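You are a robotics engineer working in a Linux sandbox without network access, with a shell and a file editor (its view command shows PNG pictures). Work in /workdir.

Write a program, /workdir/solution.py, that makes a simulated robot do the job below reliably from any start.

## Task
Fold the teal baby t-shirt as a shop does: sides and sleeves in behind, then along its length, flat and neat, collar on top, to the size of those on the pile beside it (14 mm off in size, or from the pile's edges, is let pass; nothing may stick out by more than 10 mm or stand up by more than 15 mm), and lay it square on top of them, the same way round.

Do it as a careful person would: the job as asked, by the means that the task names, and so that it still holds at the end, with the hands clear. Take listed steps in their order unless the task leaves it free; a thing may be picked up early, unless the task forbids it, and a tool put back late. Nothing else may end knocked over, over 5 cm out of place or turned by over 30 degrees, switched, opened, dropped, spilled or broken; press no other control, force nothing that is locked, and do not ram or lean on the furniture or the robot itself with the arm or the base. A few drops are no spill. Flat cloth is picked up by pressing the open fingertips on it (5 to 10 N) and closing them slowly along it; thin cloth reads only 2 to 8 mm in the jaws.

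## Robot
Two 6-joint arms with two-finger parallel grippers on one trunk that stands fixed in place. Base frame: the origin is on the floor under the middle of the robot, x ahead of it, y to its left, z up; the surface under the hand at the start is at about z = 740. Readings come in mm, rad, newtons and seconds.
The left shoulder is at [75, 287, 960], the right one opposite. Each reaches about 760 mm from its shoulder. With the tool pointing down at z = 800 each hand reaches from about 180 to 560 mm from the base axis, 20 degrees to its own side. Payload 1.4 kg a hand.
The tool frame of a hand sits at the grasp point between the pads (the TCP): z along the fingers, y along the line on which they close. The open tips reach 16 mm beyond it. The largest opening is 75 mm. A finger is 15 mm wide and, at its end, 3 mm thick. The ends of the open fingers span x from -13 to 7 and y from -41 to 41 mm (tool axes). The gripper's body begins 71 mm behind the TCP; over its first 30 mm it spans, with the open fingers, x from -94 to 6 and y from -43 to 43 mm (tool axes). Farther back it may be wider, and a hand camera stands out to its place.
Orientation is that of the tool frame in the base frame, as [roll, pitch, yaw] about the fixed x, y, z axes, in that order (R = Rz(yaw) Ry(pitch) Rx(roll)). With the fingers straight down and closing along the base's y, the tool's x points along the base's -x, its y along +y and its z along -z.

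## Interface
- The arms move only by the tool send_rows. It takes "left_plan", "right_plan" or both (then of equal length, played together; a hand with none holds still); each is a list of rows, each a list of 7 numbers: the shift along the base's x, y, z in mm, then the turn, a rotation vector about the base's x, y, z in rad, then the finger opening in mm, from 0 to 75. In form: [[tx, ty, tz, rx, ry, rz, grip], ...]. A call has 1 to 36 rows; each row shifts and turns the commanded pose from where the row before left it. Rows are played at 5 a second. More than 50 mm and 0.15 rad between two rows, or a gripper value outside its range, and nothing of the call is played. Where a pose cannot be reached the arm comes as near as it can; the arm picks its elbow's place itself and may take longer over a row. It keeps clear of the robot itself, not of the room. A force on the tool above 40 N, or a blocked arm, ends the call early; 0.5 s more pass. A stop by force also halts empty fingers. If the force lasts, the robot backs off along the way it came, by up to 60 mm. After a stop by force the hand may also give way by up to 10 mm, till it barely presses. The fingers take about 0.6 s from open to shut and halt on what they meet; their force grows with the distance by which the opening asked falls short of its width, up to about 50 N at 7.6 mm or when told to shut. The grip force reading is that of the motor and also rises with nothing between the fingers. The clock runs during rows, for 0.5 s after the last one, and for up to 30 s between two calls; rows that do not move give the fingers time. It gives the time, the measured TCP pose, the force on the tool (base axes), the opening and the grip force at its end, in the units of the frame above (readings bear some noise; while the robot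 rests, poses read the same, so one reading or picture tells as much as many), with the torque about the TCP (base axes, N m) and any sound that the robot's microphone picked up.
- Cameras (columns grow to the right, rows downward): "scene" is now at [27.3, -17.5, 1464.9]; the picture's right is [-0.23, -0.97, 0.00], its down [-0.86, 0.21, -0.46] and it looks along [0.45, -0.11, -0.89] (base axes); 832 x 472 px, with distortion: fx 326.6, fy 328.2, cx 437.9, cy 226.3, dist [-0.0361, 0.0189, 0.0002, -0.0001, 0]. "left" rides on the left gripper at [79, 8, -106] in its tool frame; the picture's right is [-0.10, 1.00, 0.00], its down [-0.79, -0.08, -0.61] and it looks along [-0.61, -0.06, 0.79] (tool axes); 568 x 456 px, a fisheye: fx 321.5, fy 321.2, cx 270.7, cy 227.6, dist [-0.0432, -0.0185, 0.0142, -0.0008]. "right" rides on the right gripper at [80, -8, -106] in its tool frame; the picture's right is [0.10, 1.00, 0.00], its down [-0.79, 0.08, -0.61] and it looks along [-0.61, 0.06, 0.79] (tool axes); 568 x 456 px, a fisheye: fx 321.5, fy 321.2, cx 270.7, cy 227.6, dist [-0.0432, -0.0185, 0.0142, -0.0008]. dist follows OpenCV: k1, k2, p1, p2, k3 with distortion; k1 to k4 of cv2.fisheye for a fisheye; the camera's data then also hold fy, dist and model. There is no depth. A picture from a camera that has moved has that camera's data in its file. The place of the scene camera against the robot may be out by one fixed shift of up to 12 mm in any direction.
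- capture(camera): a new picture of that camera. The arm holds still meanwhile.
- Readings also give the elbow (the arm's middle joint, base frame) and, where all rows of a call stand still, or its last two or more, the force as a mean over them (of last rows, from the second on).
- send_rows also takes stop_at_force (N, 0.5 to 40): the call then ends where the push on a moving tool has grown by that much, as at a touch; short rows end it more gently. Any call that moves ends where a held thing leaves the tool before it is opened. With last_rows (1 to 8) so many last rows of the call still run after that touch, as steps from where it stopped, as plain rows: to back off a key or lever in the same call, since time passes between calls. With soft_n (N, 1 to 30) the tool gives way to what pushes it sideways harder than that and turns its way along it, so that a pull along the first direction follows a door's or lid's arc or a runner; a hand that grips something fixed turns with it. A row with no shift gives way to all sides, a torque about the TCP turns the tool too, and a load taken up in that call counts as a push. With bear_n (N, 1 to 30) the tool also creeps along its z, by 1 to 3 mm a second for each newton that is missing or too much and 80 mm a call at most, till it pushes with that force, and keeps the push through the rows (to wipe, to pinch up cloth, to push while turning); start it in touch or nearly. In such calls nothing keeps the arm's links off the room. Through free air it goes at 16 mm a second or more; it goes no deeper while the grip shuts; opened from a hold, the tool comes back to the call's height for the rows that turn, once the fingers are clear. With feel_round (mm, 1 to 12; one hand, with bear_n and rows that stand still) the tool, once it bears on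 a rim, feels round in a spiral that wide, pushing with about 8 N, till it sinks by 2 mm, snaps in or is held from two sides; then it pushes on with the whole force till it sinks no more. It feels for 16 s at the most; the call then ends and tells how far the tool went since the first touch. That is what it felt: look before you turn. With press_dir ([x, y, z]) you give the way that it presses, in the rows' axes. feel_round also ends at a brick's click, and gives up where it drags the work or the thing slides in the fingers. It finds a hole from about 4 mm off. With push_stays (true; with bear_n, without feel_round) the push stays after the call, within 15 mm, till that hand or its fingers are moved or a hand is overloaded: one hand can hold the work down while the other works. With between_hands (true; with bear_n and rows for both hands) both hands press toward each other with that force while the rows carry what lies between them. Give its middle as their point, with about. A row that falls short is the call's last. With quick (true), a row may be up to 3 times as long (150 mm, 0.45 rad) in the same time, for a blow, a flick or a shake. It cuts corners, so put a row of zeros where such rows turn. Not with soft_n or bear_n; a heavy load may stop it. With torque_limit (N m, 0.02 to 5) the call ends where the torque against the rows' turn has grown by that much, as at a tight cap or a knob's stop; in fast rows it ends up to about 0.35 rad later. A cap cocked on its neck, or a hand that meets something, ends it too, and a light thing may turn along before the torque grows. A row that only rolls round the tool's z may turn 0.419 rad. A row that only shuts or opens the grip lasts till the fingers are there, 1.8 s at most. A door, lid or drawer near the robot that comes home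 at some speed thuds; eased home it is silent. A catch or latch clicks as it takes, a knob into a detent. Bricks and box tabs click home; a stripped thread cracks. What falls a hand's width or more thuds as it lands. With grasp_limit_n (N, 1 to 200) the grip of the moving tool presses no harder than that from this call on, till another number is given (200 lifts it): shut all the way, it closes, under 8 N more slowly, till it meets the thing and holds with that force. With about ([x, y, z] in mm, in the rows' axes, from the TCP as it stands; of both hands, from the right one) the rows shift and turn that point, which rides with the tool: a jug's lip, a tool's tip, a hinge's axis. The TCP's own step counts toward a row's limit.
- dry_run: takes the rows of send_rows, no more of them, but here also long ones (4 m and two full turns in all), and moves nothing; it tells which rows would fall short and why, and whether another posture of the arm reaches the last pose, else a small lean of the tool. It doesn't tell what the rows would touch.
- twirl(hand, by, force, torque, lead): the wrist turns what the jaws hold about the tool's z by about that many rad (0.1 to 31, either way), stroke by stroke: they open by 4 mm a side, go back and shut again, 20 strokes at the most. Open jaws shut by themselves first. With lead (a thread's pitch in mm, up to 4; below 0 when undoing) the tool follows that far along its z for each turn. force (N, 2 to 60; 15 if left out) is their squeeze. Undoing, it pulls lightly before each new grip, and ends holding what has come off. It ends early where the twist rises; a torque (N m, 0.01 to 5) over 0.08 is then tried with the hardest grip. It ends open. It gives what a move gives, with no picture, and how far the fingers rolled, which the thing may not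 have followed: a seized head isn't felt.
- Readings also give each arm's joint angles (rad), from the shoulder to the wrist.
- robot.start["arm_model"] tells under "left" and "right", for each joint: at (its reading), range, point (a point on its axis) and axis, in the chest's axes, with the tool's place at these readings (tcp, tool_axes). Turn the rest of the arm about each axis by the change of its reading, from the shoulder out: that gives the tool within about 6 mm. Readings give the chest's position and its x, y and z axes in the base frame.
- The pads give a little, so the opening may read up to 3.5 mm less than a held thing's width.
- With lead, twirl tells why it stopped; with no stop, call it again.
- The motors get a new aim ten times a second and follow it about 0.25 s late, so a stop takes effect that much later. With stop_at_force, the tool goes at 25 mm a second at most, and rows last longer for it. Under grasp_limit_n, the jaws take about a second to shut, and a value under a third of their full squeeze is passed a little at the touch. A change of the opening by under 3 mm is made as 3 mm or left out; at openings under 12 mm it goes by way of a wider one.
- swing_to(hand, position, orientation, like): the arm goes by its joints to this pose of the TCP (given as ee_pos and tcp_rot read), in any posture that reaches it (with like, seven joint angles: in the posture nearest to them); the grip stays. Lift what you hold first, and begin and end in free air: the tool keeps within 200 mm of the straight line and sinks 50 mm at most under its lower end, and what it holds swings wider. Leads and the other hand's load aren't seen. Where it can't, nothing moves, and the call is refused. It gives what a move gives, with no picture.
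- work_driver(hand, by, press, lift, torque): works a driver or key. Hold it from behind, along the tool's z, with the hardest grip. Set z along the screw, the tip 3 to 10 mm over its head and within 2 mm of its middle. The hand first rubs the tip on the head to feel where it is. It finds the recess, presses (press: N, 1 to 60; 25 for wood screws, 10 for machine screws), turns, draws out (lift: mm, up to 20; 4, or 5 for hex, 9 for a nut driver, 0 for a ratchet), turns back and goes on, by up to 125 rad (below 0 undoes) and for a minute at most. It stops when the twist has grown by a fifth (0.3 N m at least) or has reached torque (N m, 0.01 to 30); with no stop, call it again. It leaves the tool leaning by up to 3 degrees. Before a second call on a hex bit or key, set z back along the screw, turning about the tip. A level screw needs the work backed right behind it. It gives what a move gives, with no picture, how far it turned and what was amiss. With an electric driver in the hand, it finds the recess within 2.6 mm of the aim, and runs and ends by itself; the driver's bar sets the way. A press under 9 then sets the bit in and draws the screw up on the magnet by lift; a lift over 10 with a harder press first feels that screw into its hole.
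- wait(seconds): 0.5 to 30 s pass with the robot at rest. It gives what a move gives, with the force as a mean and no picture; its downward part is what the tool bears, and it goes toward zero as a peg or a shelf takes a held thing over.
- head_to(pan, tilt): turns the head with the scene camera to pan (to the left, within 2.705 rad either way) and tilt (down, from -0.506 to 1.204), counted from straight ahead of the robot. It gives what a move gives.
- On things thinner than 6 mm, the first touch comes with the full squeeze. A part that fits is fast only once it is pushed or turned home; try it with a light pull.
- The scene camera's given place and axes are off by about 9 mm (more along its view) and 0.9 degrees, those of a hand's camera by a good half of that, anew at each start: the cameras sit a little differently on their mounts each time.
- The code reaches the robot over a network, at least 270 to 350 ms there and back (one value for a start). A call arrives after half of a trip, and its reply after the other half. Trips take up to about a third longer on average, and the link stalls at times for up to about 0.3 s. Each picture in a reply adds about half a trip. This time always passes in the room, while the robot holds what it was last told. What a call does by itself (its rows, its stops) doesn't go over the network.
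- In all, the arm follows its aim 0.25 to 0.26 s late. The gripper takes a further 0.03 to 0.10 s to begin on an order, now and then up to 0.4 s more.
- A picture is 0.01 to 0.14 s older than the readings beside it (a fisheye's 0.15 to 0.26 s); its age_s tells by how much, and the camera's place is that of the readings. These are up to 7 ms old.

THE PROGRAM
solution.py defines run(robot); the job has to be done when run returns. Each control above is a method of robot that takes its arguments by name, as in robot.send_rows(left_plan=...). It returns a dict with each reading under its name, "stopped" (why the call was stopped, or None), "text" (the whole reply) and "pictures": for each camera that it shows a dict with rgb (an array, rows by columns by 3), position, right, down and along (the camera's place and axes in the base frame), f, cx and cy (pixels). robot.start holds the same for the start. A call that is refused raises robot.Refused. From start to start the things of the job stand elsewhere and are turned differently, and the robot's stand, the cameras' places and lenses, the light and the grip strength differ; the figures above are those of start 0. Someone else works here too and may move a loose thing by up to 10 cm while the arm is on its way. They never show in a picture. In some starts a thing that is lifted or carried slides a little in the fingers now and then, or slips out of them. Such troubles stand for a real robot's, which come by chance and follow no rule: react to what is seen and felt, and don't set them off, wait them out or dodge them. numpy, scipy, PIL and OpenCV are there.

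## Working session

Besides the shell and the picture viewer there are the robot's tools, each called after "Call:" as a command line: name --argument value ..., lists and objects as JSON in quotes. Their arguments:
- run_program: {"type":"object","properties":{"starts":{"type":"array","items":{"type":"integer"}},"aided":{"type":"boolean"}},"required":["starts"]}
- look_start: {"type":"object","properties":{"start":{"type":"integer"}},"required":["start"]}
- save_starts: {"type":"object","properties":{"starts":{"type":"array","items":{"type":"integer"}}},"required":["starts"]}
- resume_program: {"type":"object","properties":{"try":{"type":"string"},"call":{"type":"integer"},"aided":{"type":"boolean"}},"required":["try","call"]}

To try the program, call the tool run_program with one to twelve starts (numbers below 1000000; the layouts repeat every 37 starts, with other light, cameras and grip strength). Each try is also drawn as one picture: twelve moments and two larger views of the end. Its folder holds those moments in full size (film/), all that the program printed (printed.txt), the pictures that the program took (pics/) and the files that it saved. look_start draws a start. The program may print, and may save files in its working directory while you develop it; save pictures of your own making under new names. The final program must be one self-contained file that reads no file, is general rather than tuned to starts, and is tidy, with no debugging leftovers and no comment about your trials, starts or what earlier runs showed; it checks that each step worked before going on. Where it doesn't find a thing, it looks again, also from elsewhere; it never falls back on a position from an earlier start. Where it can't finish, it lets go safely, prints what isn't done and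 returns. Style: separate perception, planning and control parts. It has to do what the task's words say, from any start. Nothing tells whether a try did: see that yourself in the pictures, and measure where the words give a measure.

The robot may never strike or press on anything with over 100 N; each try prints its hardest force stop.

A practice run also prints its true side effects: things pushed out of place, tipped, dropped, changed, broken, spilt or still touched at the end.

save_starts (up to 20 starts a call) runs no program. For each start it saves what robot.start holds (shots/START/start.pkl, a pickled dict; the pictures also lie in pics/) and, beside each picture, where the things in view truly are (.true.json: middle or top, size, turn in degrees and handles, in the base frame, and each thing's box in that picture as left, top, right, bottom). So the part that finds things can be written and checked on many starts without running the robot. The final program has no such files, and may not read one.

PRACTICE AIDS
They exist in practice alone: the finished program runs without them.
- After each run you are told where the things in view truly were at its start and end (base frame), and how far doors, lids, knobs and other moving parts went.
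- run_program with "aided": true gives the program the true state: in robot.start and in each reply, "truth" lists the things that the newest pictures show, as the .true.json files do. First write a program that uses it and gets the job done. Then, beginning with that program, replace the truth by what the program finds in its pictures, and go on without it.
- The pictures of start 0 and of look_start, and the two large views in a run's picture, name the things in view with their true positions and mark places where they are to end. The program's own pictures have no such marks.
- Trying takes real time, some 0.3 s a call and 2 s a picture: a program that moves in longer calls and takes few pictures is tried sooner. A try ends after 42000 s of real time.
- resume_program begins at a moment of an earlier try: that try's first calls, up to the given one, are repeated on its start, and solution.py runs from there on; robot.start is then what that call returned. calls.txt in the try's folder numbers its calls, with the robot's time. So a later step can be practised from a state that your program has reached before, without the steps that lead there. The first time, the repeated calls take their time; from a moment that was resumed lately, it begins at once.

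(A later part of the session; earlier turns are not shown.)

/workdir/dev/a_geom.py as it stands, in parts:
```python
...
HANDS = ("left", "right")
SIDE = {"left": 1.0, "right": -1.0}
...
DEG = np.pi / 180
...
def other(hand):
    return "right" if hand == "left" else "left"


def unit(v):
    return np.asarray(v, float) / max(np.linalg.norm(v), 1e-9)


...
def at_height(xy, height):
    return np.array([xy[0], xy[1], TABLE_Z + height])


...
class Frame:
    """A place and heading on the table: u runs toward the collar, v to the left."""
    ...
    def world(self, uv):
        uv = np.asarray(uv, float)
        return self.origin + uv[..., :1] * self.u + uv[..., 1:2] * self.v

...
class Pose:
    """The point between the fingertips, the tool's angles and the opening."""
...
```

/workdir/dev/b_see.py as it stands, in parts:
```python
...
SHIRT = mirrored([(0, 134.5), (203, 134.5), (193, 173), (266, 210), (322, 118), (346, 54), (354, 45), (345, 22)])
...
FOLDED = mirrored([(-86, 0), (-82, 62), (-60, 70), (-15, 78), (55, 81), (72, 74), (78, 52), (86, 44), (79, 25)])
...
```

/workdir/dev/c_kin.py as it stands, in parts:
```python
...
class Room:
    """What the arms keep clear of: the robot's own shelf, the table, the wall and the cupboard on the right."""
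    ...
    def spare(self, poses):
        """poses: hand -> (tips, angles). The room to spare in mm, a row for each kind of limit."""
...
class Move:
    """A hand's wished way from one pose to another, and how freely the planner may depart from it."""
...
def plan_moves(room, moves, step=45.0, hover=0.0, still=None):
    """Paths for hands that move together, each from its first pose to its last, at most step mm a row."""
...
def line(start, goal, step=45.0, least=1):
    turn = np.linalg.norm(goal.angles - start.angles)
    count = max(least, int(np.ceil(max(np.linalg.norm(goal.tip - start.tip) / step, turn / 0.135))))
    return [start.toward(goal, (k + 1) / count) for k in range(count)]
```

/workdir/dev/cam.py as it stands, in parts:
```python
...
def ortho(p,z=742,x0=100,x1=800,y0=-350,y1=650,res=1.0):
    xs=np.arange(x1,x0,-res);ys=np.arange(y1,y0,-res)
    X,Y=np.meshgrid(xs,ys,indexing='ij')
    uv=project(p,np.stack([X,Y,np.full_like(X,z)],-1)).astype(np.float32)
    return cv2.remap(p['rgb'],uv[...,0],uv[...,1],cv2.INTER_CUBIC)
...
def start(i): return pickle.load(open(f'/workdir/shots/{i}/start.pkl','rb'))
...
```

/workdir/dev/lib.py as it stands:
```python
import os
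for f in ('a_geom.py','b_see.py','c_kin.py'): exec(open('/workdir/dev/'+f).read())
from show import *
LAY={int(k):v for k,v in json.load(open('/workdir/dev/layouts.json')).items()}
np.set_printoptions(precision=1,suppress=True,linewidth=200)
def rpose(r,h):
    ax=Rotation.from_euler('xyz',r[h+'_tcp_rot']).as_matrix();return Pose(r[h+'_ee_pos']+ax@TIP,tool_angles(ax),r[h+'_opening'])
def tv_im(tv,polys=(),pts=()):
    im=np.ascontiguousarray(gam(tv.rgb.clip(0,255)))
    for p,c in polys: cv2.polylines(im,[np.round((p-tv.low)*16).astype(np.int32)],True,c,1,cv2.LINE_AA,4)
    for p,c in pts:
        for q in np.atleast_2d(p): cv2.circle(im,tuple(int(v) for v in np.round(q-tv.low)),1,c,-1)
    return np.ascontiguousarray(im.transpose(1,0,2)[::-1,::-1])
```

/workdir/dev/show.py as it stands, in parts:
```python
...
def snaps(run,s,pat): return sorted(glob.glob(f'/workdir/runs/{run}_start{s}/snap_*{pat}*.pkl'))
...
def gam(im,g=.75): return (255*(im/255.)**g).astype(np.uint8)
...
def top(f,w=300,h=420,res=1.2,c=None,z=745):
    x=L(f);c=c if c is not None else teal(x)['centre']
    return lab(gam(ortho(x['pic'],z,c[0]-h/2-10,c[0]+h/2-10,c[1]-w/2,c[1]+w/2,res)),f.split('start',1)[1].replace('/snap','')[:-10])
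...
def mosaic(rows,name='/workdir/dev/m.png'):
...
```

```bash
cd /workdir; for s in 1 2 11 14; do echo == $s; grep -v -E '^\s+(File|~|\^|self\.|must|raise|job\.)|Traceback|run_path' runs/011_start$s/log.txt | tail -n 9 | cut -c1-260; done
```

```text
== 1
   route spare 0 lBody 20/21
 t74.2 w768 n23 |l tip [212 52 768] err [0.3 3 1.1] r[ 0 -0 0] F [0 2 3] op 31.8 |r tip [216  7 767] err [ 2.5 -0.6 1 ] r[ 0 0 -1] F [-1 -0 2] op 32.2 
   offset left None
   align hover left [ -7.4 -13.5] turn 1.2 share 80 scale 94
   offset right None
   align hover right [-2.6 -2.7] turn 0.5 share 100 scale 98
 t76.6 w777 n4 |l tip [205 37 766] err [-0.3 5.9 13.2] r[-0 -0 -0] F [-2 4 3] op 31.8 |r tip [211 -9 763] err [ 1.1 -1.5 11 ] r[ 0 1 -1] F [ 1 4 -4] op 32.2 
      ["left hand out of reach, approached as far as the arm can: row 1 (row 1: the arm would meet the robot's body; short by 4.0 mm and 0.0 rad)"]

== 2
   offset right None
   align press right [-4.8 -2.8] turn -6.4 share 85 scale 105
 t92.5 w1075 n12 bear_n,press_dir |l tip [231 -38 752] err [-9.9 13.1 -0.4] r[2 1 0] F [1 3 9] op 32.5 |r tip [235 -88 755] err [-7.6 -0.7 -0.5] r[ 1 1 -0] F [-1 -5 2] op 31.6 stopped in row 3 (left hand): the force on the tool passed its limit at 51 N (the re
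      ['stops so far: 1, the hardest at 51 N', 'stopped in row 3 (left hand): the force on the tool passed its limit at 51 N (the readings are from after the stop) (hand on the other arm); the commanded pose is now the measured one']
PINCH left 0 False 32.5 39
PINCH right 0 False 31.6 39
 t94.9 w1114 n7 |l tip [227 -38 752] err [-9.6 13.2 -6.2] r[ 2 0 -0] F [ 1 4 10] op 26.4 |r tip [232 -90 757] err [-5.9 -1.7 -4.8] r[ 0 -1 0] F [-2 -9 6] op 26.1 stopped in row 3 (left hand): the force on the tool passed its limit at 46 N (the readings are fro
      ['stops so far: 2, the hardest at 51 N', 'stopped in row 3 (left hand): the force on the tool passed its limit at 46 N (the readings are from after the stop) (hand on the other arm); the commanded pose is now the measured one']

== 11
packet [397.5 -58. ] 0.0 [288. 175.]
lay spare 6.8 [-90.   0.   0.] [ 75.   8. -41.] [75. -2.  8.]
 t117.8 w1440 n10 |l tip [196 383 822] err [-1.1 -1.2 2.7] r[-0 -0 -0] F [-0 0 1] op 43.7 
   offset left [0.9 7.7]
   align hover left [ 5.1 12.3] turn -2.8 share 98 scale 102
lay spare 6.5 [-90.   0.   0.] [ 75.   7. -41.] [75. -1. 10.]
 t119.7 w1446 n2 |l tip [190 383 847] err [ 2.4 -0.8 -12.1] r[-0 -0 0] F [ 1 -1 -3] op 43.7 
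      ["left hand out of reach, approached as far as the arm can: row 1 (row 1: the arm would meet the robot's body; short by 13.0 mm and 0.0 rad)"]

== 14
 t72.1 w879 n22 |l tip [279 -87 767] err [ 0.1 2.7 -1.4] r[-0 -1 2] F [-0 -1 2] op 31.9 |r tip [ 296 -126 764] err [ 2  0.1 -1.4] r[-0 0 -0] F [ 0 -1 2] op 31.5 
      ['stops so far: 1, the hardest at 40 N']
   offset left None
   align hover left [ 14.4 -47.4] turn 3.4 share 100 scale 94
   offset right [2.7 0.5]
   align hover right [16.3 27.6] turn 5.5 share 81 scale 95
 t74.5 w921 n5 |l tip [270 -95 753] err [-7.2 47.4 -1.9] r[4 1 0] F [1 7 3] op 31.9 |r tip [ 288 -135 756] err [ 4.8 -21.6  4.6] r[-4 -0 -1] F [ 5 -9 2] op 31.5 stopped in row 3 (left hand): the force on the tool passed its limit at 54 N (the readings are from
      ['stops so far: 2, the hardest at 54 N', 'stopped in row 3 (left hand): the force on the tool passed its limit at 54 N (the readings are from after the stop) (hand on the other arm); the commanded pose is now the measured one']
```

```bash
cd /workdir; ls runs/011_start23/; cat runs/011_start23/log.txt | cut -c1-200 | head -120
```

```text
calls.txt
log.txt
printed.txt
snap_01_start_scene.pkl
snap_02_hover_left.pkl
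snap_03_press_left.pkl
snap_04_shut_left.pkl
snap_05_shut_left.pkl
snap_06_held_scene.pkl
snap_07_over_left.pkl
snap_08_folded_scene.pkl
snap_09_hover_right.pkl
snap_10_press_right.pkl
snap_11_shut_right.pkl
snap_12_held_scene.pkl
snap_13_over_right.pkl
snap_14_folded_scene.pkl
snap_15_hover_left.pkl
snap_16_hover_right.pkl
snap_17_press_left.pkl
snap_18_press_right.pkl
snap_19_shut_left.pkl
snap_20_shut_right.pkl
snap_21_drawn_scene.pkl
snap_22_hemheld_scene.pkl
snap_23_over_left.pkl
snap_24_over_right.pkl
snap_25_packet_scene.pkl
snap_26_hover_left.pkl
snap_27_hover_left.pkl
snap_28_press_left.pkl
snap_29_shut_left.pkl
snap_30_hang_scene.pkl
snap_31_hang_left.pkl
snap_32_above_right.pkl
snap_33_laid_right.pkl
snap_34_laid_scene.pkl
snap_35_over_left.pkl
snap_36_end_right.pkl
snap_37_end_scene.pkl
snap_38_top_left.pkl
solution.py
{'cu': 224, 'hemv': 70, 'shv': 84, 'arch': 0.45, 'sweep': 16, 'hin': 17, 'hem': 344, 'tilt': 30, 'cuff': (28, 4, 0.4), 'hemp': (32, 4, 0.3), 'pack': (34, 2, 0.1), 'test': (0, 0)}
 t3.6 w5 n8 |l tip [265 423 964] err [-0.3 2.7 -1.3] r[-0 0 0] F [-4 -2 -3] op 40.0 |r tip [ 203 -235 975] err [-2.2 -0.1 0 ] r[-0 0 -0] F [3 2 2] op 40.0 
   TRUE start {'centre': [533, 48, 742], 'top_z': 749, 'own_corners': [[340, -72, 742], [362, 197, 745], [637, 249, 743], [603, -168, 743]], 'lies_open': 1, 'neck': [693, 35, 742]}
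   TRUE pile [439.0, 404.0, 770.0] -100.0
lift 21.9 F [361.7  81.1] -4.5 edges [ 790 -184] pile [447.4 427.3] -10.6
cuff left spare 12.7 [18. 20.  0.] [-22.  29.  17.]
 t8.9 w15 n14 |l tip [606 232 766] err [ 0.7 -1.2 3.3] r[-0 0 -0] F [-3 1 2] op 28.0 
   offset left [-3.6 -0.5]
   align hover left [-15.6 -17.2] turn -1.5 share 88 scale 98
 t11.2 w21 n4 |l tip [590 215 752] err [ 0 -1.3 1.1] r[-0 0 -0] F [-2 0 2] op 28.0 
 t13.1 w30 n19 stop_at_force |l tip [590 215 747] err [-0.4 -1.1 24 ] r[-0 0 -0] F [-7 2 -0] op 28.0 stopped in row 5 (left hand): the force on the tool changed by as much as was asked; the commanded 
      ["stopped in row 5 (left hand): the force on the tool changed by as much as was asked; the commanded pose now lies on the row's line, as far along as the tool got"]
   offset left [-4.1 -1.8]
   align press left [-21.8 -23.6] turn -5.3 share 86 scale 104
 t18.0 w98 n11 bear_n,press_dir |l tip [598 213 739] err [ 7.1 0.5 -8.2] r[ 1 -1 0] F [-8 2 9] op 2.3 
PINCH left 0 True 2.3 20
 t20.5 w143 n7 |l tip [591 213 747] err [-0 -0.9 -0.2] r[ 0 -0 0] F [-1 1 2] op 28.4 
 t22.1 w163 n19 stop_at_force |l tip [590 214 742] err [-0.4 -0.3 22.6] r[ 0 -0 0] F [ 6 -1 2] op 28.4 stopped in row 4 (left hand): the force on the tool changed by as much as was asked; the commande
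      ["stopped in row 4 (left hand): the force on the tool changed by as much as was asked; the commanded pose now lies on the row's line, as far along as the tool got"]
 t35.3 w372 n11 bear_n,press_dir |l tip [599 212 740] err [ 7.4 0.9 -2.9] r[ 0 -1 0] F [-8 1 8] op 2.6 
PINCH left 1 True 2.6 20
 t38.6 w442 n11 |l tip [589 51 757] err [-0.1 2  2.4] r[ 0 -0 1] F [ 3 -2 0] op 2.5 
   TRUE held {'centre': [538, 34, 745], 'top_z': 775, 'own_corners': [[347, -54, 742], [364, 96, 748], [639, 46, 772], [606, -155, 742]], 'lies_open': 0.77, 'neck': [698, 46, 742]}
   TRUE pile [439.0, 404.0, 770.0] -100.0
 t44.6 w511 n22 |l tip [268 420 964] err [ 2.9 0.2 -1.3] r[1 0 0] F [-4 -1 -3] op 40.3 
   TRUE folded {'centre': [538, 34, 745], 'top_z': 769, 'own_corners': [[347, -54, 742], [364, 96, 748], [631, 29, 768], [606, -155, 742]], 'lies_open': 0.77, 'neck': [698, 46, 742]}
   TRUE pile [439.0, 404.0, 770.0] -100.0
drift [ 7.3 16.9] [356.9   0.4] widths [[70.0, 72.0, 71.0, 74.0, 76.0], [133.0, 131.0, 129.0, 204.0, 118.0]]
cuff right spare 7.5 [-29.  20.   0.] [11. 43. -6.]
 t49.2 w521 n14 |r tip [ 561 -118 765] err [-2.1 0.6 1.7] r[ 0 0 -0] F [-4 -1 1] op 28.0 
   offset right [ 3.2 -2.3]
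   align hover right [-11.4 -11.7] turn 2.6 share 94 scale 101
 t51.4 w527 n4 |r tip [ 564 -112 753] err [-3.1 0.5 2.5] r[ 0 0 -0] F [ 1 -0 2] op 28.0 
 t53.0 w542 n19 stop_at_force |r tip [ 562 -113 747] err [-5.1 -0.6 23.4] r[-0 1 -0] F [ 7 4 -1] op 28.0 stopped in row 4 (right hand): the force on the tool changed by as much as was asked; the comma
      ["stopped in row 4 (right hand): the force on the tool changed by as much as was asked; the commanded pose now lies on the row's line, as far along as the tool got"]
   offset right [ 3.6 -1.8]
   align press right [-16.5  -6.8] turn 3.8 share 96 scale 105
 t66.3 w802 n11 bear_n,press_dir |r tip [ 574 -110 741] err [ 5.3 -0.2 -5.5] r[ 0 -1 0] F [-9 -4 8] op 2.8 
PINCH right 0 True 2.8 20
 t69.6 w872 n11 |r tip [605 51 757] err [ 4.5 -0.9 0.3] r[ 0 -0 -1] F [-10 -8  4] op 2.6 
   TRUE held {'centre': [544, 52, 748], 'top_z': 782, 'own_corners': [[388, -21, 749], [366, 92, 751], [633, 30, 756], [651, 47, 776]], 'lies_open': 0.5, 'neck': [698, 34, 742]}
   TRUE pile [439.0, 404.0, 770.0] -100.0
 t80.9 w1034 n22 |r tip [ 209 -234 972] err [ 4  1.1 -2.6] r[ 0 -1 -0] F [2 3 3] op 40.3 
   TRUE folded {'centre': [544, 48, 748], 'top_z': 778, 'own_corners': [[386, -22, 748], [366, 92, 751], [633, 22, 756], [653, 56, 768]], 'lies_open': 0.5, 'neck': [698, 27, 742]}
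   TRUE pile [439.0, 404.0, 770.0] -100.0
drift [ 4.  -9.8] [353.8 -20.9] widths [[78.0, 81.0, 80.0, 79.0, 79.0], [64.0, 55.0, 57.0, 60.0, 65.0]]
hem spare 7.9 [array([-99.,  31.,   0.]), array([81., 31.,  0.])]
 t87.5 w1054 n23 |l tip [391 127 765] err [ 2.4 -0.5 1.1] r[-0 -0 1] F [0 1 2] op 32.3 |r tip [378 25 767] err [ 2.2 -0.5 1.2] r[ 0 0 -0] F [-0 0 2] op 32.3 
   offset left [-3.6 -0.9]
   align hover left [-20.4 -26.8] turn 2.8 share 100 scale 98
   offset right [ 3.6 -3.6]
   align hover right [-11.9 -10.3] turn -2.2 share 85 scale 97
 t90.4 w1096 n4 |l tip [387 120 749] err [ 3.2 2.9 -0.7] r[ 1 -0 0] F [0 4 2] op 32.3 |r tip [373 23 751] err [-1.7 -3.5 -0.9] r[-0 1 0] F [ 2 -2 2] op 32.3 
 t92.6 w1134 n19 stop_at_force |l tip [387 117 746] err [ 3.8 -0.4 22.9] r[-1 -1 0] F [-0 1 3] op 32.3 stopped in row 7 (left hand): the force on the tool changed by as much as was asked (hand on the 
      ["stopped in row 7 (left hand): the force on the tool changed by as much as was asked (hand on the other arm); the commanded pose now lies on the row's line, as far along as the tool got"]
   offset left [-3.6 -2.7]
   align press left [-13.5 -20.6] turn 2.3 share 99 scale 94
 t95.0 w1181 n19 stop_at_force |r tip [374 20 747] err [-1 -7.2 22.3] r[-1 1 -0] F [2 2 2] op 32.2 stopped in row 5 (right hand): the force on the tool changed by as much as was asked (hand on the oth
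      ["stopped in row 5 (right hand): the force on the tool changed by as much as was asked (hand on the other arm); the commanded pose now lies on the row's line, as far along as the tool got"]
   offset right [ 2.7 -3.6]
   align press right [-17.6 -28.3] turn 3.0 share 71 scale 106
 t98.8 w1257 n12 bear_n,press_dir |l tip [389 117 744] err [-1.2 0.2 -1.8] r[-0 0 0] F [-4 6 10] op 4.4 |r tip [381 21 746] err [-0.6 -4.8 -1.3] r[-1 -0 0] F [-6 -7 8] op 5.0 
PINCH left 0 True 4.4 31
PINCH right 0 True 5.0 31
   route spare -3 HH 0/8
 t102.5 w1326 n9 |l tip [262 137 851] err [ 1.4 -0.3 3.4] r[-0 -0 -0] F [ 3 -1 -1] op 3.8 |r tip [252 49 851] err [-0.5 3.2 2.1] r[0 0 0] F [-1 -1 -2] op 5.0 
   TRUE drawn {'centre': [383, 76, 771], 'top_z': 865, 'own_corners': [[237, 10, 841], [237, 125, 854], [463, 51, 756], [483, 87, 767]], 'lies_open': 0.43, 'neck': [531, 56, 742]}
   TRUE pile [439.0, 404.0, 770.0] -100.0
drawn 130.8 [-171.8    7.5] -1.6 [3.8, 5.0]
length spare 7.5 [array([-101.,   33.,  -12.]), array([78., 32., 19.])]
 t106.6 w1391 n12 |l tip [497 100 770] err [1.3 0.9 5 ] r[ 0 -1 0] F [-7 2 2] op 2.2 |r tip [482  7 771] err [-1.3 -1.5 4 ] r[-1 1 0] F [-12 -6  0] op 4.9 
   TRUE hemheld {'centre': [445, 67, 754], 'top_z': 786, 'own_corners': [[481, -31, 774], [480, 90, 784], [464, 50, 754], [486, 90, 749]], 'lies_open': 0.25, 'neck': [530, 56, 742]}
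   TRUE pile [439.0, 404.0, 770.0] -100.0
 t114.6 w1471 n29 |l tip [265 420 968] err [-0.5 0.3 3.1] r[-0 -0 -0] F [-3 -3 -3] op 40.1 |r tip [ 206 -233 978] err [0.9 1.5 3.4] r[ 0 -0 1] F [ 0 1 -2] op 39.8 
   TRUE packet {'centre': [446, 66, 754], 'top_z': 787, 'own_corners': [[493, -38, 752], [539, 70, 752], [463, 50, 755], [485, 91, 755]], 'lies_open': 0.26, 'neck': [530, 56, 742]}
   TRUE pile [439.0, 404.0, 770.0] -100.0
packet [461.8  79.2] -16.5 [171.5 161.4]
lay spare 72.9 [-106.    0.    0.] [ 80.   5. -26.] [ 80.   0. -30.]
 t118.6 w1481 n11 |l tip [375 413 822] err [-0.5 3.6 2.4] r[ 0 0 -0] F [-1 1 2] op 44.2 
   offset left [-3.6  0.5]
   align hover left [-10.5 -33.3] turn 0.8 share 100 scale 99
lay spare 72.9 [-106.    0.    0.] [ 80.   6. -31.] [ 80.   0. -30.]
 t120.2 w1485 n2 |l tip [364 413 859] err [-1.6 2.9 -0.6] r[0 0 0] F [ 1 -1 -2] op 44.2 
 t127.0 w1496 n31 |l tip [369 74 785] err [-0.8 1  3.8] r[-0 0 1] F [-1 1 2] op 41.0 
   offset left [-3.6 -0.9]
   align hover left [-13.5 -21.8] turn -0.0 share 87 scale 94
 t129.0 w1509 n4 |l tip [378 78 759] err [ 0.4 -0.2 2.7] r[-0 0 0] F [-4 3 2] op 41.0 
 t132.9 w1597 n19 stop_at_force |l tip [380 79 745] err [ 2.7 0.6 15.6] r[ 0 -1 0] F [-3 2 4] op 41.0 stopped in row 15 (left hand): the force on the tool changed by as much as was asked; the commande
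      ["stopped in row 15 (left hand): the force on the tool changed by as much as was asked; the commanded pose now lies on the row's line, as far along as the tool got"]
   offset left [-4.1 -0.9]
   align press left [-13.7 -20.3] turn -1.4 share 83 scale 94
 t137.0 w1687 n14 bear_n,press_dir |l tip [390 76 744] err [-3.7 2.9 -1.1] r[1 0 0] F [-4 1 10] op 4.4 
PINCH left 0 True 4.4 0
 t140.2 w1756 n10 |l tip [462 52 923] err [-3.7 -0.6 -1.8] r[-0 1 -0] F [-0 1 -3] op 4.4 
   TRUE hang {'centre': [463, 39, 858], 'top_z': 948, 'own_corners': [[447, -30, 799], [505, 50, 768], [466, 23, 827], [483, 63, 813]], 'lies_open': 0.13, 'neck': [446, 44, 769]}
   TRUE pile [439.0, 404.0, 770.0] -100.0
 t148.3 w1897 n32 |l tip [551 371 906] err [-4.8 -1.5 -0.1] r[ 1 -0 -1] F [2 1 2] op 4.1 
 t150.5 w1927 n8 |r tip [329 29 886] err [1.3 1.7 5.8] r[ 0 -0 0] F [-0 -1 0] op 74.6 
 t154.3 w1983 n13 |l tip [385 405 795] err [-0.5 1.2 3.3] r[ 1 -1 -0] F [ 3 1 -2] op 4.1 
   TRUE laid {'centre': [446, 392, 796], 'top_z': 823, 'own_corners': [[520, 436, 790], [526, 338, 790], [485, 396, 793], [482, 356, 789]], 'lies_open': 0.24, 'neck': [527, 376, 786]}
   TRUE pile [439.0, 404.0, 770.0] -100.0
 t159.6 w2034 n16 |l tip [261 421 966] err [-3.9 1.3 1.3] r[-1 -1 -0] F [ 2 1 -1] op 39.5 
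 t162.6 w2039 n9 |l tip [261 421 967] err [-4  1.3 2.1] r[-0 -1 -0] F [2 2 1] op 39.5 |r tip [ 207 -233 977] err [2.4 1.8 2.4] r[ 0 -0 0] F [-0 0 -2] op 39.7 
   TRUE end {'centre': [447, 391, 796], 'top_z': 821, 'own_corners': [[521, 437, 787], [528, 336, 787], [487, 396, 793], [483, 356, 788]], 'lies_open': 0.25, 'neck': [529, 374, 784]}
   TRUE pile [439.0, 404.0, 770.0] -100.0
packet [465.2 417.4] -5.1 [181.  163.9]
RESULT [19.5 -6.5] 5.4 [181.  163.9]
 t166.3 w2046 n9 |l tip [386 382 869] err [-4 -1.6 3.6] r[-0 -0 -0] F [-0 -0 2] op 74.5 
```

```bash
cd /workdir/dev; cat cam.py; ls ../runs | cut -c1-3 | uniq -c; ls ../runs/008_start3 | tr '\n' ' '; cat > t.py <<'E'
from lib import *
rows=[]
for run in ('008',):
    ss=sorted(int(d.split('start')[1]) for d in glob.glob(f'/workdir/runs/{run}_start*'))
    ims=[]
    for s in ss:
        f=snaps(run,s,'folded_scene')
        if len(f)>1: ims.append(top(f[1],260,420,1.0))
    rows+= [ims[:6],ims[6:]]
mosaic(rows)
E
python3 t.py
```

```text
import numpy as np, cv2, pickle, json
def project(p,P):
    P=np.asarray(P,float)
    d=P-np.asarray(p['position'])
    x=d@np.asarray(p['right']);y=d@np.asarray(p['down']);z=d@np.asarray(p['along'])
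    k=p['dist']
    if p['model']=='fisheye':
        r=np.hypot(x,y);th=np.arctan2(r,z);t2=th*th
        s=th*(1+t2*(k[0]+t2*(k[1]+t2*(k[2]+t2*k[3]))))/np.maximum(r,1e-9)
        u,v=x*s,y*s
    else:
        z=np.maximum(z,1e-6);a,b=x/z,y/z;r2=a*a+b*b
        s=1+r2*(k[0]+r2*(k[1]+r2*k[4]))
        u=a*s+2*k[2]*a*b+k[3]*(r2+2*a*a);v=b*s+k[2]*(r2+2*b*b)+2*k[3]*a*b
    return np.stack([p['cx']+p['f']*u,p['cy']+p['fy']*v],-1)
def ortho(p,z=742,x0=100,x1=800,y0=-350,y1=650,res=1.0):
    xs=np.arange(x1,x0,-res);ys=np.arange(y1,y0,-res)
    X,Y=np.meshgrid(xs,ys,indexing='ij')
    uv=project(p,np.stack([X,Y,np.full_like(X,z)],-1)).astype(np.float32)
    return cv2.remap(p['rgb'],uv[...,0],uv[...,1],cv2.INTER_CUBIC)
def load(path):
    p=json.load(open(path.replace('.png','.json')));p['rgb']=cv2.imread(path)[...,::-1].copy();return p
def start(i): return pickle.load(open(f'/workdir/shots/{i}/start.pkl','rb'))
def save(n,im): cv2.imwrite(n,np.ascontiguousarray(im[...,::-1]))
      1 004
      2 005
      4 006
      8 007
     12 008
     12 009
     12 010
     12 011
calls.txt film.png log.txt printed.txt snap_01_start_scene.pkl snap_02_hover_left.pkl snap_03_press_left.pkl snap_04_shut_left.pkl snap_05_hover_right.pkl snap_06_press_right.pkl snap_07_shut_right.pkl snap_08_held_scene.pkl snap_09_over_right.pkl snap_10_folded_scene.pkl snap_11_held_scene.pkl snap_12_over_left.pkl snap_13_folded_scene.pkl snap_14_hover_left.pkl snap_15_hover_right.pkl snap_16_press_left.pkl snap_17_press_right.pkl snap_18_shut_left.pkl snap_19_shut_right.pkl snap_20_drawn_scene.pkl snap_21_hemheld_scene.pkl snap_22_over_left.pkl snap_23_over_right.pkl snap_24_packet_scene.pkl snap_25_hover_left.pkl snap_26_hover_left.pkl snap_27_press_left.pkl snap_28_shut_left.pkl snap_29_hang_scene.pkl snap_30_hang_left.pkl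 snap_31_above_scene.pkl snap_32_above_right.pkl snap_33_half_right.pkl snap_34_laid_right.pkl snap_35_over_left.pkl snap_36_end_right.pkl snap_37_end_scene.pkl solution.py 
```

View /workdir/dev/m.png

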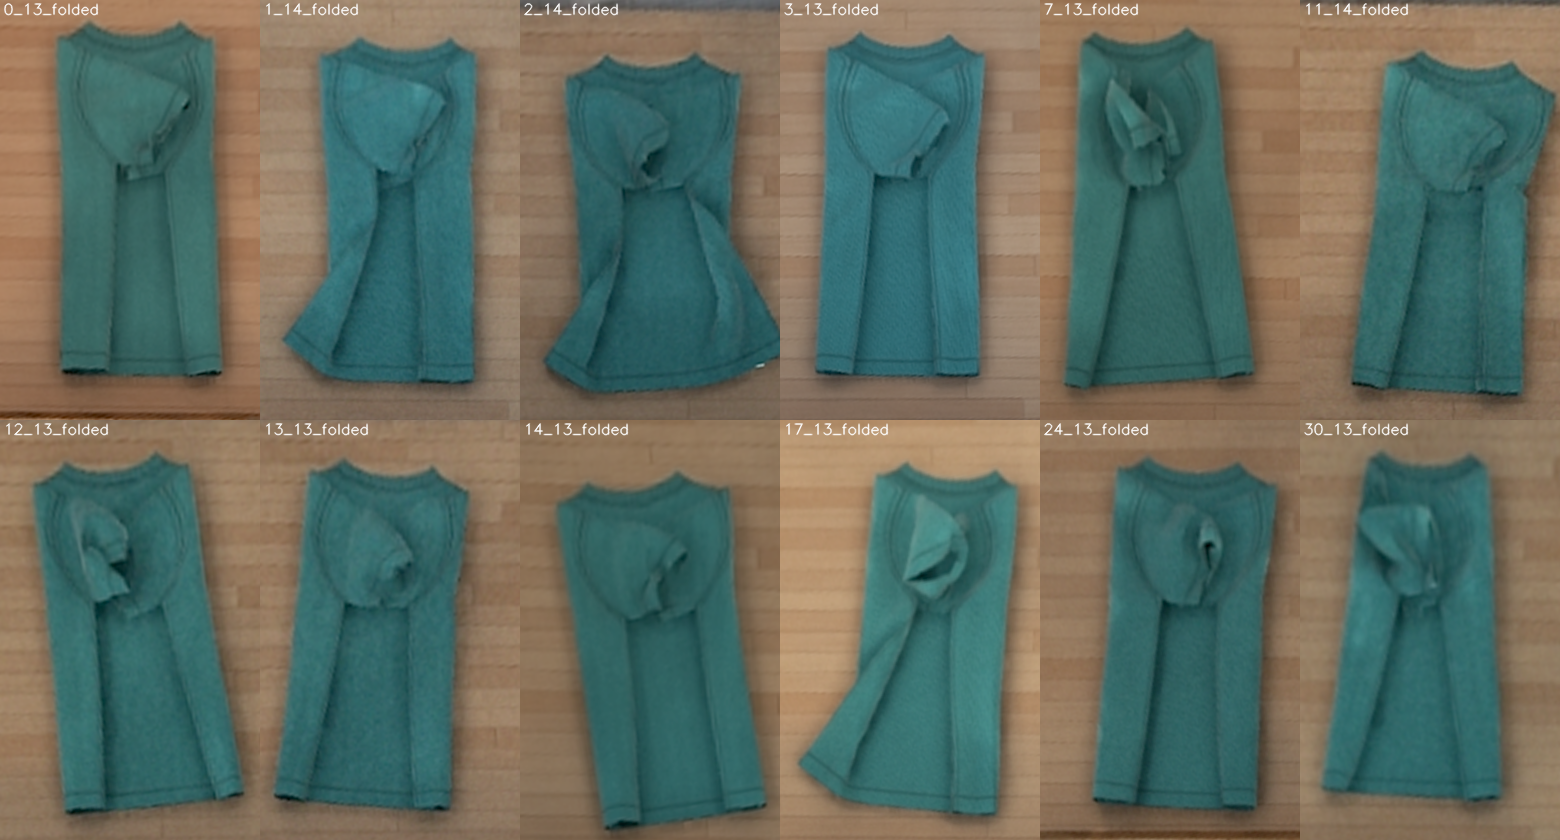

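```bash
cd /workdir/dev; which gcc cc clang tcc; python3 -c "import numba" 2>&1|tail -1; python3 -c "import mujoco" 2>&1|tail -1; cat > t.py <<'E'
from lib import *
for i,l in LAY.items():
    far=l['pivot'][0]+337;right=l['pivot'][1]+75
    F=Frame(l['hem'],l['ang']);S=F.world(SHIRT);P=Frame(l['pile'],l['pang']).world(FOLDED)
    gap=np.linalg.norm(S[:,None]-P[None],axis=2).min()
    print(i,np.round(l['hem'][:2]),round(l['ang']/DEG),'far',round(far),'wallgap',round(far-S[:,0].max()),'hemmin',round(S[:,0].min()),'rightgap',round(S[:,1].min()-right),'pilegap',round(gap),'pile',np.round(l['pile'][:2]),round(l['pang']/DEG))
ims=[]
for i in (5,23,33):
    p=start(i)['pictures']['scene'];l=LAY[i];far=l['pivot'][0]+337;right=l['pivot'][1]+75
    im=np.ascontiguousarray(gam(ortho(p,740,far-600,far+20,right-30,right+850,2.0)))
    for d in (400,450,500,550): cv2.line(im,(0,(d+20)//2),(25,(d+20)//2),(255,0,0),1)
    ims.append(im)
mosaic([ims])
E
python3 t.py
```

```text
ModuleNotFoundError: No module named 'numba'
0 [270. -34.] -1 far 728 wallgap 103 hemmin 268 rightgap 51 pilegap 48 pile [490. 307.] -7
1 [194.  34.] 1 far 678 wallgap 129 hemmin 193 rightgap 27 pilegap 63 pile [379. 389.] -26
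2 [180. -58.] 2 far 628 wallgap 93 hemmin 175 rightgap 41 pilegap 62 pile [388. 292.] 22
3 [234.  14.] -2 far 678 wallgap 88 hemmin 229 rightgap 42 pilegap 76 pile [378. 339.] -4
4 [214. -29.] 7 far 678 wallgap 107 hemmin 199 rightgap 42 pilegap 48 pile [350. 312.] 16
5 [351. 112.] -3 far 778 wallgap 71 hemmin 343 rightgap 36 pilegap 109 pile [511. 472.] 12
6 [242.  43.] -1 far 678 wallgap 82 hemmin 240 rightgap 29 pilegap 96 pile [418. 396.] 32
7 [255.  42.] 3 far 678 wallgap 67 hemmin 247 rightgap 47 pilegap 97 pile [384. 423.] -2
8 [228.  50.] 0 far 678 wallgap 95 hemmin 228 rightgap 41 pilegap 95 pile [362. 410.] 3
9 [180. -12.] 5 far 628 wallgap 91 hemmin 169 rightgap 50 pilegap 55 pile [413. 352.] 28
10 [236.  56.] -2 far 678 wallgap 87 hemmin 231 rightgap 35 pilegap 119 pile [335. 402.] 15
11 [182. -14.] -3 far 628 wallgap 91 hemmin 175 rightgap 13 pilegap 128 pile [304. 364.] -14
12 [284.  32.] 4 far 678 wallgap 38 hemmin 274 rightgap 42 pilegap 99 pile [349. 367.] 22
13 [280.   8.] -6 far 678 wallgap 41 hemmin 267 rightgap 21 pilegap 140 pile [383. 371.] 2
14 [279. -80.] 7 far 728 wallgap 92 hemmin 263 rightgap 43 pilegap 94 pile [468. 322.] 11
15 [274. -50.] -4 far 728 wallgap 98 hemmin 265 rightgap 22 pilegap 71 pile [485. 287.] 7
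16 [283.  74.] 3 far 728 wallgap 89 hemmin 275 rightgap 29 pilegap 63 pile [492. 455.] -19
17 [238.  15.] -6 far 678 wallgap 83 hemmin 224 rightgap 26 pilegap 129 pile [362. 353.] 24
18 [242.  24.] 7 far 678 wallgap 79 hemmin 226 rightgap 46 pilegap 114 pile [336. 426.] -7
19 [253.  46.] 3 far 678 wallgap 69 hemmin 246 rightgap 49 pilegap 123 pile [332. 422.] 0
20 [314.  28.] 0 far 778 wallgap 109 hemmin 314 rightgap 18 pilegap 79 pile [435. 351.] 12
21 [254. -67.] 5 far 678 wallgap 68 hemmin 243 rightgap 44 pilegap 120 pile [354. 328.] 6
22 [198. -82.] 4 far 628 wallgap 73 hemmin 190 rightgap 25 pilegap 67 pile [381. 300.] -20
23 [351.  62.] -5 far 778 wallgap 71 hemmin 340 rightgap 31 pilegap 116 pile [439. 404.] -10
24 [306. 116.] -5 far 778 wallgap 116 hemmin 295 rightgap 35 pilegap 111 pile [457. 469.] 6
25 [328.  -8.] -1 far 728 wallgap 45 hemmin 327 rightgap 29 pilegap 120 pile [399. 333.] 20
26 [262.  36.] 2 far 678 wallgap 61 hemmin 257 rightgap 34 pilegap 123 pile [371. 417.] 14
27 [180. -70.] 5 far 628 wallgap 91 hemmin 168 rightgap 45 pilegap 79 pile [291. 287.] 4
28 [221.   2.] -1 far 628 wallgap 52 hemmin 219 rightgap 37 pilegap 93 pile [345. 346.] -2
29 [234.  -4.] -1 far 678 wallgap 89 hemmin 232 rightgap 30 pilegap 74 pile [434. 357.] -6
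30 [340.  52.] -4 far 778 wallgap 82 hemmin 330 rightgap 22 pilegap 86 pile [549. 410.] -5
31 [214. -70.] 6 far 678 wallgap 108 hemmin 200 rightgap 48 pilegap 74 pile [426. 323.] -4
32 [207.  -6.] 3 far 678 wallgap 115 hemmin 199 rightgap 49 pilegap 64 pile [378. 338.] 22
33 [ 275. -102.] 1 far 728 wallgap 98 hemmin 273 rightgap 41 pilegap 103 pile [376. 248.] 6
34 [273. -78.] 5 far 678 wallgap 49 hemmin 262 rightgap 33 pilegap 89 pile [402. 294.] 15
35 [178. -40.] -2 far 628 wallgap 94 hemmin 175 rightgap 41 pilegap 69 pile [311. 286.] -24
36 [272.  48.] 0 far 678 wallgap 51 hemmin 272 rightgap 36 pilegap 67 pile [430. 385.] 4which: no gcc in (/usr/local/sbin:/usr/local/bin:/usr/sbin:/usr/bin:/sbin:/bin)
which: no cc in (/usr/local/sbin:/usr/local/bin:/usr/sbin:/usr/bin:/sbin:/bin)
which: no clang in (/usr/local/sbin:/usr/local/bin:/usr/sbin:/usr/bin:/sbin:/bin)
which: no tcc in (/usr/local/sbin:/usr/local/bin:/usr/sbin:/usr/bin:/sbin:/bin)
```

View /workdir/dev/m.png

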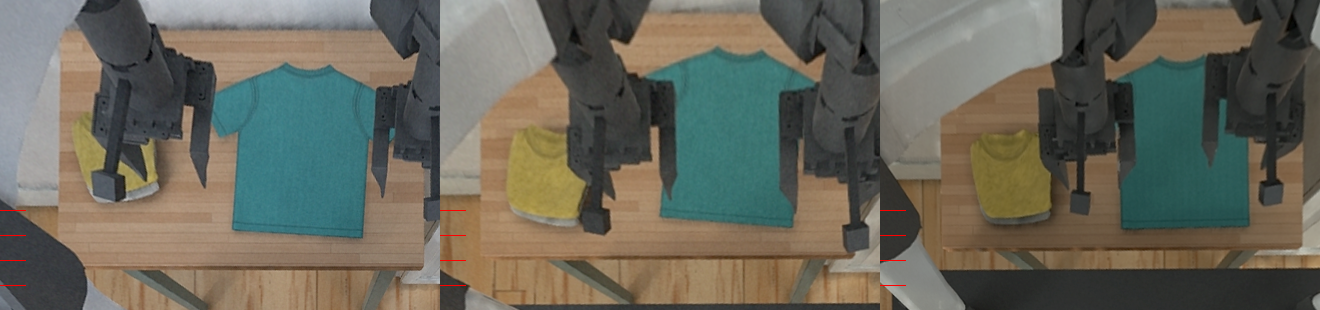

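```bash
cd /workdir/dev; cat > t.py <<'E'
from lib import *
import sys
def reflect(point, a, b):
    along = unit(np.subtract(b, a)); d = np.subtract(point, a)
    return a + 2 * (d @ along) * along - d
def names(paths): return [h[0] + n for h in paths for n in ('Reach', 'Furn', 'Table', 'Body', 'Fold')] + ['AA', 'AA', 'HH']
def side(room,F,hand,cu=(252,186),cy=20,hu=(30,118),hy=25):
    k=SIDE[hand];moves={}
    for h,uv,yaw,fs,fg in((hand,cu,cy,(.15,.4,0),(.15,.4,.3)),(other(hand),hu,hy,(.35,.4,0),(.4,.4,.35))):
        uv=np.array(uv)*[1,k];end=reflect(uv,np.array([0,k*76.]),np.array([336,k*80.]))
        a=Pose(at_height(F.world(uv),0),[F.angle+k*yaw*DEG,0,0],0);b=Pose(at_height(F.world(end),15),[F.angle-k*yaw*DEG,0,k*18*DEG],0)
        moves[h]=Move(a,b,.42*np.linalg.norm(uv-end),fs,fg)
    p=plan_moves(room,moves,28,40)
    a=room.spare({h:(np.array([q.tip for q in v]),np.array([q.angles for q in v])) for h,v in p.items()});i,j=np.unravel_index(a.argmin(),a.shape)
    return '%4.0f %-6s %2d/%d '%(a.min(),names(p)[i],j,a.shape[1])+' '.join(str(np.round(v[n].angles/DEG).astype(int)) for v in p.values() for n in(0,-1))
for i in [35,2,9,11,1,22,31,3,0,33,14,16,25,30,23,5,24]:
    l=LAY[i];room=Room(l['pivot'][0]+337,l['pivot'][1]+75);F=Frame(l['hem'],l['ang'])
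    for h in HANDS: print(i,np.round(F.origin),h[0],side(room,F,h))
E
time python3 t.py | sed 's/  */ /g'
```

```text
35 [178. -40.] l 7 rBody 12/13 [18 -9 0] [-26 14 -2] [21 -8 0] [-34 -4 21]
35 [178. -40.] r 5 lBody 0/13 [-21 -5 0] [ 17 4 -10] [-7 -6 0] [ 25 -2 -16]
2 [180. -58.] l 7 rBody 0/13 [22 -8 0] [-20 14 -2] [25 -8 0] [-33 -4 21]
2 [180. -58.] r 7 lBody 0/13 [-18 -4 0] [ 21 4 -13] [10 -8 0] [ 30 -2 -16]
9 [180. -12.] l 8 rBody 0/13 [ 25 -15 0] [-17 8 4] [30 -8 0] [-28 -5 22]
9 [180. -12.] r 6 rFurn 0/13 [-2 -5 0] [27 9 -3] [-5 -7 0] [ 40 -4 -19]
11 [182. -14.] l 7 rBody 0/13 [16 -8 0] [-26 12 0] [21 -8 0] [-38 -3 19]
11 [182. -14.] r 5 rFurn 0/13 [ 16 -16 0] [ 14 8 -10] [ 9 -8 0] [ 10 2 -10]
1 [194. 34.] l 7 rBody 0/13 [20 -6 0] [-20 8 11] [ 2 -8 0] [-43 -3 19]
1 [194. 34.] r 6 HH 1/19 [-3 41 0] [26 12 11] [-72 9 0] [44 -9 6]
22 [198. -82.] l 7 rBody 13/14 [ 21 -20 0] [-19 20 -3] [27 -8 0] [-37 -2 19]
22 [198. -82.] r 8 HH 12/13 [-16 -2 0] [ 20 4 -12] [ 31 -10 0] [ 35 -3 -18]
31 [214. -70.] l 7 HH 11/13 [26 -8 0] [-20 23 6] [31 -7 0] [-39 -6 24]
31 [214. -70.] r 7 lBody 12/13 [-14 0 0] [27 8 -8] [31 -1 0] [ 41 -7 -25]
3 [234. 14.] l 7 HH 11/13 [18 3 0] [-26 17 4] [20 1 0] [-45 -1 20]
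3 [234. 14.] r 7 rFurn 0/13 [-18 5 0] [21 20 -2] [-24 -1 0] [ 42 -2 -20]
0 [270. -34.] l 7 HH 11/13 [18 3 0] [-23 29 1] [20 0 0] [-35 9 23]
0 [270. -34.] r 8 lBody 12/13 [-21 1 0] [22 19 -4] [-24 12 0] [ 36 9 -22]
33 [ 275. -102.] l 8 lReach 9/13 [16 9 0] [-20 37 -7] [22 10 0] [-27 10 21]
33 [ 275. -102.] r 8 HH 11/13 [-19 1 0] [23 13 -3] [-31 26 0] [ 33 -1 -27]
14 [279. -80.] l 7 HH 10/13 [26 -1 0] [-15 33 0] [28 1 0] [-26 7 23]
14 [279. -80.] r 7 HH 11/14 [-8 6 0] [ 35 23 -23] [-25 28 0] [ 41 17 -25]
16 [283. 74.] l 7 HH 11/13 [24 -2 0] [-19 16 2] [26 20 0] [-29 -15 32]
16 [283. 74.] r 7 rFurn 1/13 [-18 40 0] [27 40 -8] [-26 29 0] [ 32 10 -24]
25 [328. -8.] l 7 HH 9/13 [19 16 0] [-20 36 5] [15 14 0] [-20 24 11]
25 [328. -8.] r 7 rReach 9/13 [-19 14 0] [21 32 3] [-18 12 0] [19 29 -6]
30 [340. 52.] l 8 HH 12/14 [14 19 0] [-31 31 6] [18 28 0] [-51 -7 16]
30 [340. 52.] r 7 rFurn 0/13 [-18 22 0] [17 41 3] [-29 19 0] [ 25 12 -21]
23 [351. 62.] l 8 lReach 8/13 [14 22 0] [-22 33 0] [29 26 0] [-16 26 16]
23 [351. 62.] r 7 AA 12/13 [-22 20 0] [18 46 -2] [-28 20 0] [ 17 17 -18]
5 [351. 112.] l 7 rReach 3/15 [15 19 0] [-35 25 15] [20 42 0] [-41 0 26]
5 [351. 112.] r 7 rReach 11/13 [-20 28 0] [16 48 19] [-32 23 0] [ 24 9 -20]
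24 [306. 116.] l 7 rReach 4/16 [17 10 0] [-27 18 0] [29 40 0] [-40 -15 35]
24 [306. 116.] r 6 rFurn 0/13 [-22 17 0] [18 44 5] [-29 18 0] [ 21 12 -22]
real	0m5.779s
user	0m5.622s
sys	0m0.295s
```

```bash
cd /workdir/runs; for d in 00[6-9]* 01*; do n=$(grep 'TRUE pile' $d/log.txt 2>/dev/null| sort -u | wc -l); [ "$n" -gt 1 ] && { echo $d; grep 'TRUE pile' $d/log.txt | uniq -c; }; done; grep -l 'left the tool' */log.txt; grep -h 'left the tool' */log.txt | grep -v "\['" | cut -c1-230; cat 011_start23/printed.txt | tail -12 | cut -c1-300
```

```text
008_start7/log.txt
009_start0/log.txt
011_start30/log.txt
 t92.0 w2142 n28 |l tip [429 46 948] err [ 142.3 -379.6  7.3] r[ -15 -22 -172] F [ 2 -2 1] op 0.0 |r tip [ 203 -236 975] err [ -87.5 -302.8  95.2] r[-11 29 -41] F [ 0 0 -1] op 40.1 stopped in row 1 (left hand): the held thing left
 t20.6 w115 n12 |l tip [499 46 828] err [-3.1 98.5 72.7] r[-13 21 10] F [ 5 -3 0] op 0.0 stopped in row 6 (left hand): the held thing left the tool; the commanded pose is now the measured one
 t59.0 w653 n11 bear_n,press_dir |r tip [ 517 -118 737] err [-4.8 -6.2 -1.7] r[-1 1 0] F [-0 0 2] op 5.7 stopped in row 8 (right hand): the held thing left the tool; the commanded pose is now the measured one
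```

```bash
cd /workdir/dev; sed -n 18,60p old_exp8.py; grep -n "^V\b\|^V =\|^VAR" -A4 old_exp8.py | cut -c1-260; grep -n "^V =\|^VAR\|^TRIALS\|^PLAN" -A8 x_pin.py | cut -c1-240
```

```text
def fold_way(here, flat, goal, arch):
    way = arch_way(flat, goal, arch)
    return np.vstack([here, way[np.argmin(np.linalg.norm(way - here, axis=1)) + 3:]])


class Grab:
    def __init__(self, spot, inward, opening, yaw, lean=0.0):
        self.spot, self.opening = np.array(spot, float), opening
        self.angles = np.array([yaw, lean, 0.0])
        self.sense = np.sign(closing_line(self.angles) @ inward)

    @property
    def inward(self):
        return np.append(self.sense * closing_line(self.angles), 0)


class Job:
    def __init__(self, robot):
        self.robot, self.arms = robot, Arms(robot)
        self.bias = {h: np.zeros(3) for h in HANDS}
        self.aligned = set()
        self.lift = 0.0

    def at(self, hand, xy, height):
        return at_height(xy, height) + self.bias[hand]

    def scene(self, tag):
        r = DBG.snap(self.robot, 'scene', tag, self.arms); DBG.truth(r, tag)
        view = View(r['pictures']['scene'])
        view.place[2] += self.lift
        return view

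    def shirt(self, tag, height=3):
        return TopView(self.scene(tag), *AREA, height).outlines(is_teal)[0]

    def survey(self):
        self.robot.head_to(pan=0.2, tilt=1.05)
        self.arms.room = Room(900, -600)
        must(self.arms.play(self.arms.route(PARK)))
        view = self.scene('start')
        shirt = TopView(view, *AREA, 3).outlines(is_teal)[0]
289:V = dict(cu=228, hemv=68, shv=83, hin=17, hem=344, hold='side', deep=26, keep=1, tilt=25)
290:VAR = {0: {}, 14: dict(deep=36), 13: dict(cu=215, tilt=40), 12: dict(hemv=72, shv=82), 2: dict(deep=20), 30: dict(hemv=64, shv=85),
291-       3: dict(hold='end', keep=0), 7: dict(hold='end', keep=0, deep=20, cu=215), 11: dict(hold='end', keep=0, deep=36), 24: dict(hold='end', keep=0, hemv=72, shv=82),
292-       17: dict(hold='end', keep=0, tilt=40, hem=336), 1: dict(hold='end', keep=0, hemv=64, shv=85)}
293-
294-
333:V = dict(cu=228, hemv=70, shv=84, hin=17, hem=344, hold='fold', tilt=42, cuff=(2, 6), hemp=(7, 26), pack=(28, 13, 50), test=(0, 0), slide=5)
334-TRY = [(0, 5, 1), (4, 5, 0), (8, 5, 1), (0, -7, .5), (0, 5, 0), (4, 5, 1), (8, 5, 0), (4, -7, .5)]
335-
336-
337-def trials(job, robot, n0):
338-    arms, F = job.arms, job.F
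339-    base = {h: job.cuff_move(h, F)[1] for h in HANDS}
340-    for n in range(5):
341-        first, closing, var = {}, {}, {}
```

```bash
cd /workdir/dev; sed -n 337,394p x_pin.py | cut -c1-200; grep -h -E "TRIAL|trial|PIN " ../runs/010_start*/log.txt | head -5
```

```text
def trials(job, robot, n0):
    arms, F = job.arms, job.F
    base = {h: job.cuff_move(h, F)[1] for h in HANDS}
    for n in range(5):
        first, closing, var = {}, {}, {}
        for i, h in enumerate(HANDS):
            tilt, gap, share = var[h] = TRY[(n0 + n + 3 * i) % 8]
            g, t = base[h], tilt * DEG
            edge = F.world([228, SIDE[h] * 190.7])
            outer = at_height(edge, 0) - g.inward * gap
            closing[h] = [Pose(outer + g.inward * (grip / 2 + (32 - grip) * share) + UP * grip / 2 * np.sin(t), [g.yaw, g.lean, g.sense * t], grip) for grip in (32, 27, 22, 17, 12, 6, 0)]
            first[h] = closing[h][0]
        if n == 0:
            job.hover(first, 23)
        else:
            arms.play({h: [first[h].moved(job.bias[h] + 23 * UP)] * 3 for h in HANDS})
        for h in HANDS:
            job.align(h, SHIRT, F, F.world([228, SIDE[h] * 190.7]))
        arms.play({h: [first[h].moved(job.bias[h] + z * UP) for z in (21, 14, 9)] for h in HANDS})
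        for h in HANDS:
            p = arms.aim[h]
            arms.play({h: line(p, p.moved([0, 0, -24]), 2)}, stop_at_force=4 + 2 * (n0 % 2))
            arms.aim[h] = arms.aim[h]
        shift = {h: first[h].moved(job.bias[h]).tip - first[h].tip for h in HANDS}
        for h in HANDS:
            shift[h][2] = arms.aim[h].tip[2] - first[h].tip[2]
        ok = arms.play({h: [c[0].moved(shift[h])] * 3 + [p.moved(shift[h]) for p in c[1:]] + [c[-1].moved(shift[h] + 0.3 * base[h].inward)] for h, c in closing.items()}, **DOWN)
        for h in HANDS:
            job.bias[h][2] = arms.pose(h).tip[2] - TABLE_Z
            if ok:
                arms.aim[h].tip[2] = arms.pose(h).tip[2] - 4.5
        shut = {h: arms.opening(h) for h in HANDS}
        low = {h: closing[h][-1].moved(job.bias[h]) for h in HANDS}
        arms.play({h: [low[h].moved(base[h].inward * a + UP * b) for a, b in ((0, 15), (8, 30), (20, 48), (20, 49))] for h in HANDS})
        for h in HANDS:
            DBG.snap(robot, h, 'lift%d' % n)
            DBG.p('TRIAL', n, h, *var[h], round(base[h].lean / DEG), ok, shut[h], arms.opening(h))
        paths = {}
        for h in HANDS:
            out = -base[h].inward * (14 * (1 if var[h][2] else 0) + 4 * (var[h][1] < 0))
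            q = Pose(low[h].tip + out, low[h].angles * [1, 1, 0] + [0, 0, base[h].sense * 12 * DEG], 0)
            o = -base[h].inward
            paths[h] = [low[h].moved(UP * 28), q.moved(UP * 8), q.moved(UP * 7 + o, 12), q.moved(UP * 7 + o * 4, 24), q.moved(UP * 10 + o * 14, 24), q.moved(UP * 24 + o * 18, 24), q.moved(UP * 45 + o 
        if not arms.play(paths):
            arms.play({h: p[2:] for h, p in paths.items()})


def run(robot):
    t = {x['name']: x for x in robot.start['truth']}
    c = np.array(t['teal baby t-shirt']['centre'][:2])
    me = min(LAYOUTS, key=lambda i: np.linalg.norm(c - LAYOUTS[i]))
    job = Job(robot)
    try:
        job.survey()
        trials(job, robot, [0, 2, 3, 12, 24, 6, 23, 11, 1, 14, 30, 17].index(me))
    except Exception as e:
        import traceback
        DBG.p(traceback.format_exc()); print('failed', repr(e))
TRIAL 0 left 0 5 1 0 True 0.0 0.0
TRIAL 0 right 0 -7 0.5 -7 True 3.1 3.1
TRIAL 1 left 4 5 0 0 True 5.7 2.9
TRIAL 1 right 0 5 0 -7 True 2.9 2.6
TRIAL 2 left 8 5 1 0 True 3.1 3.1
```

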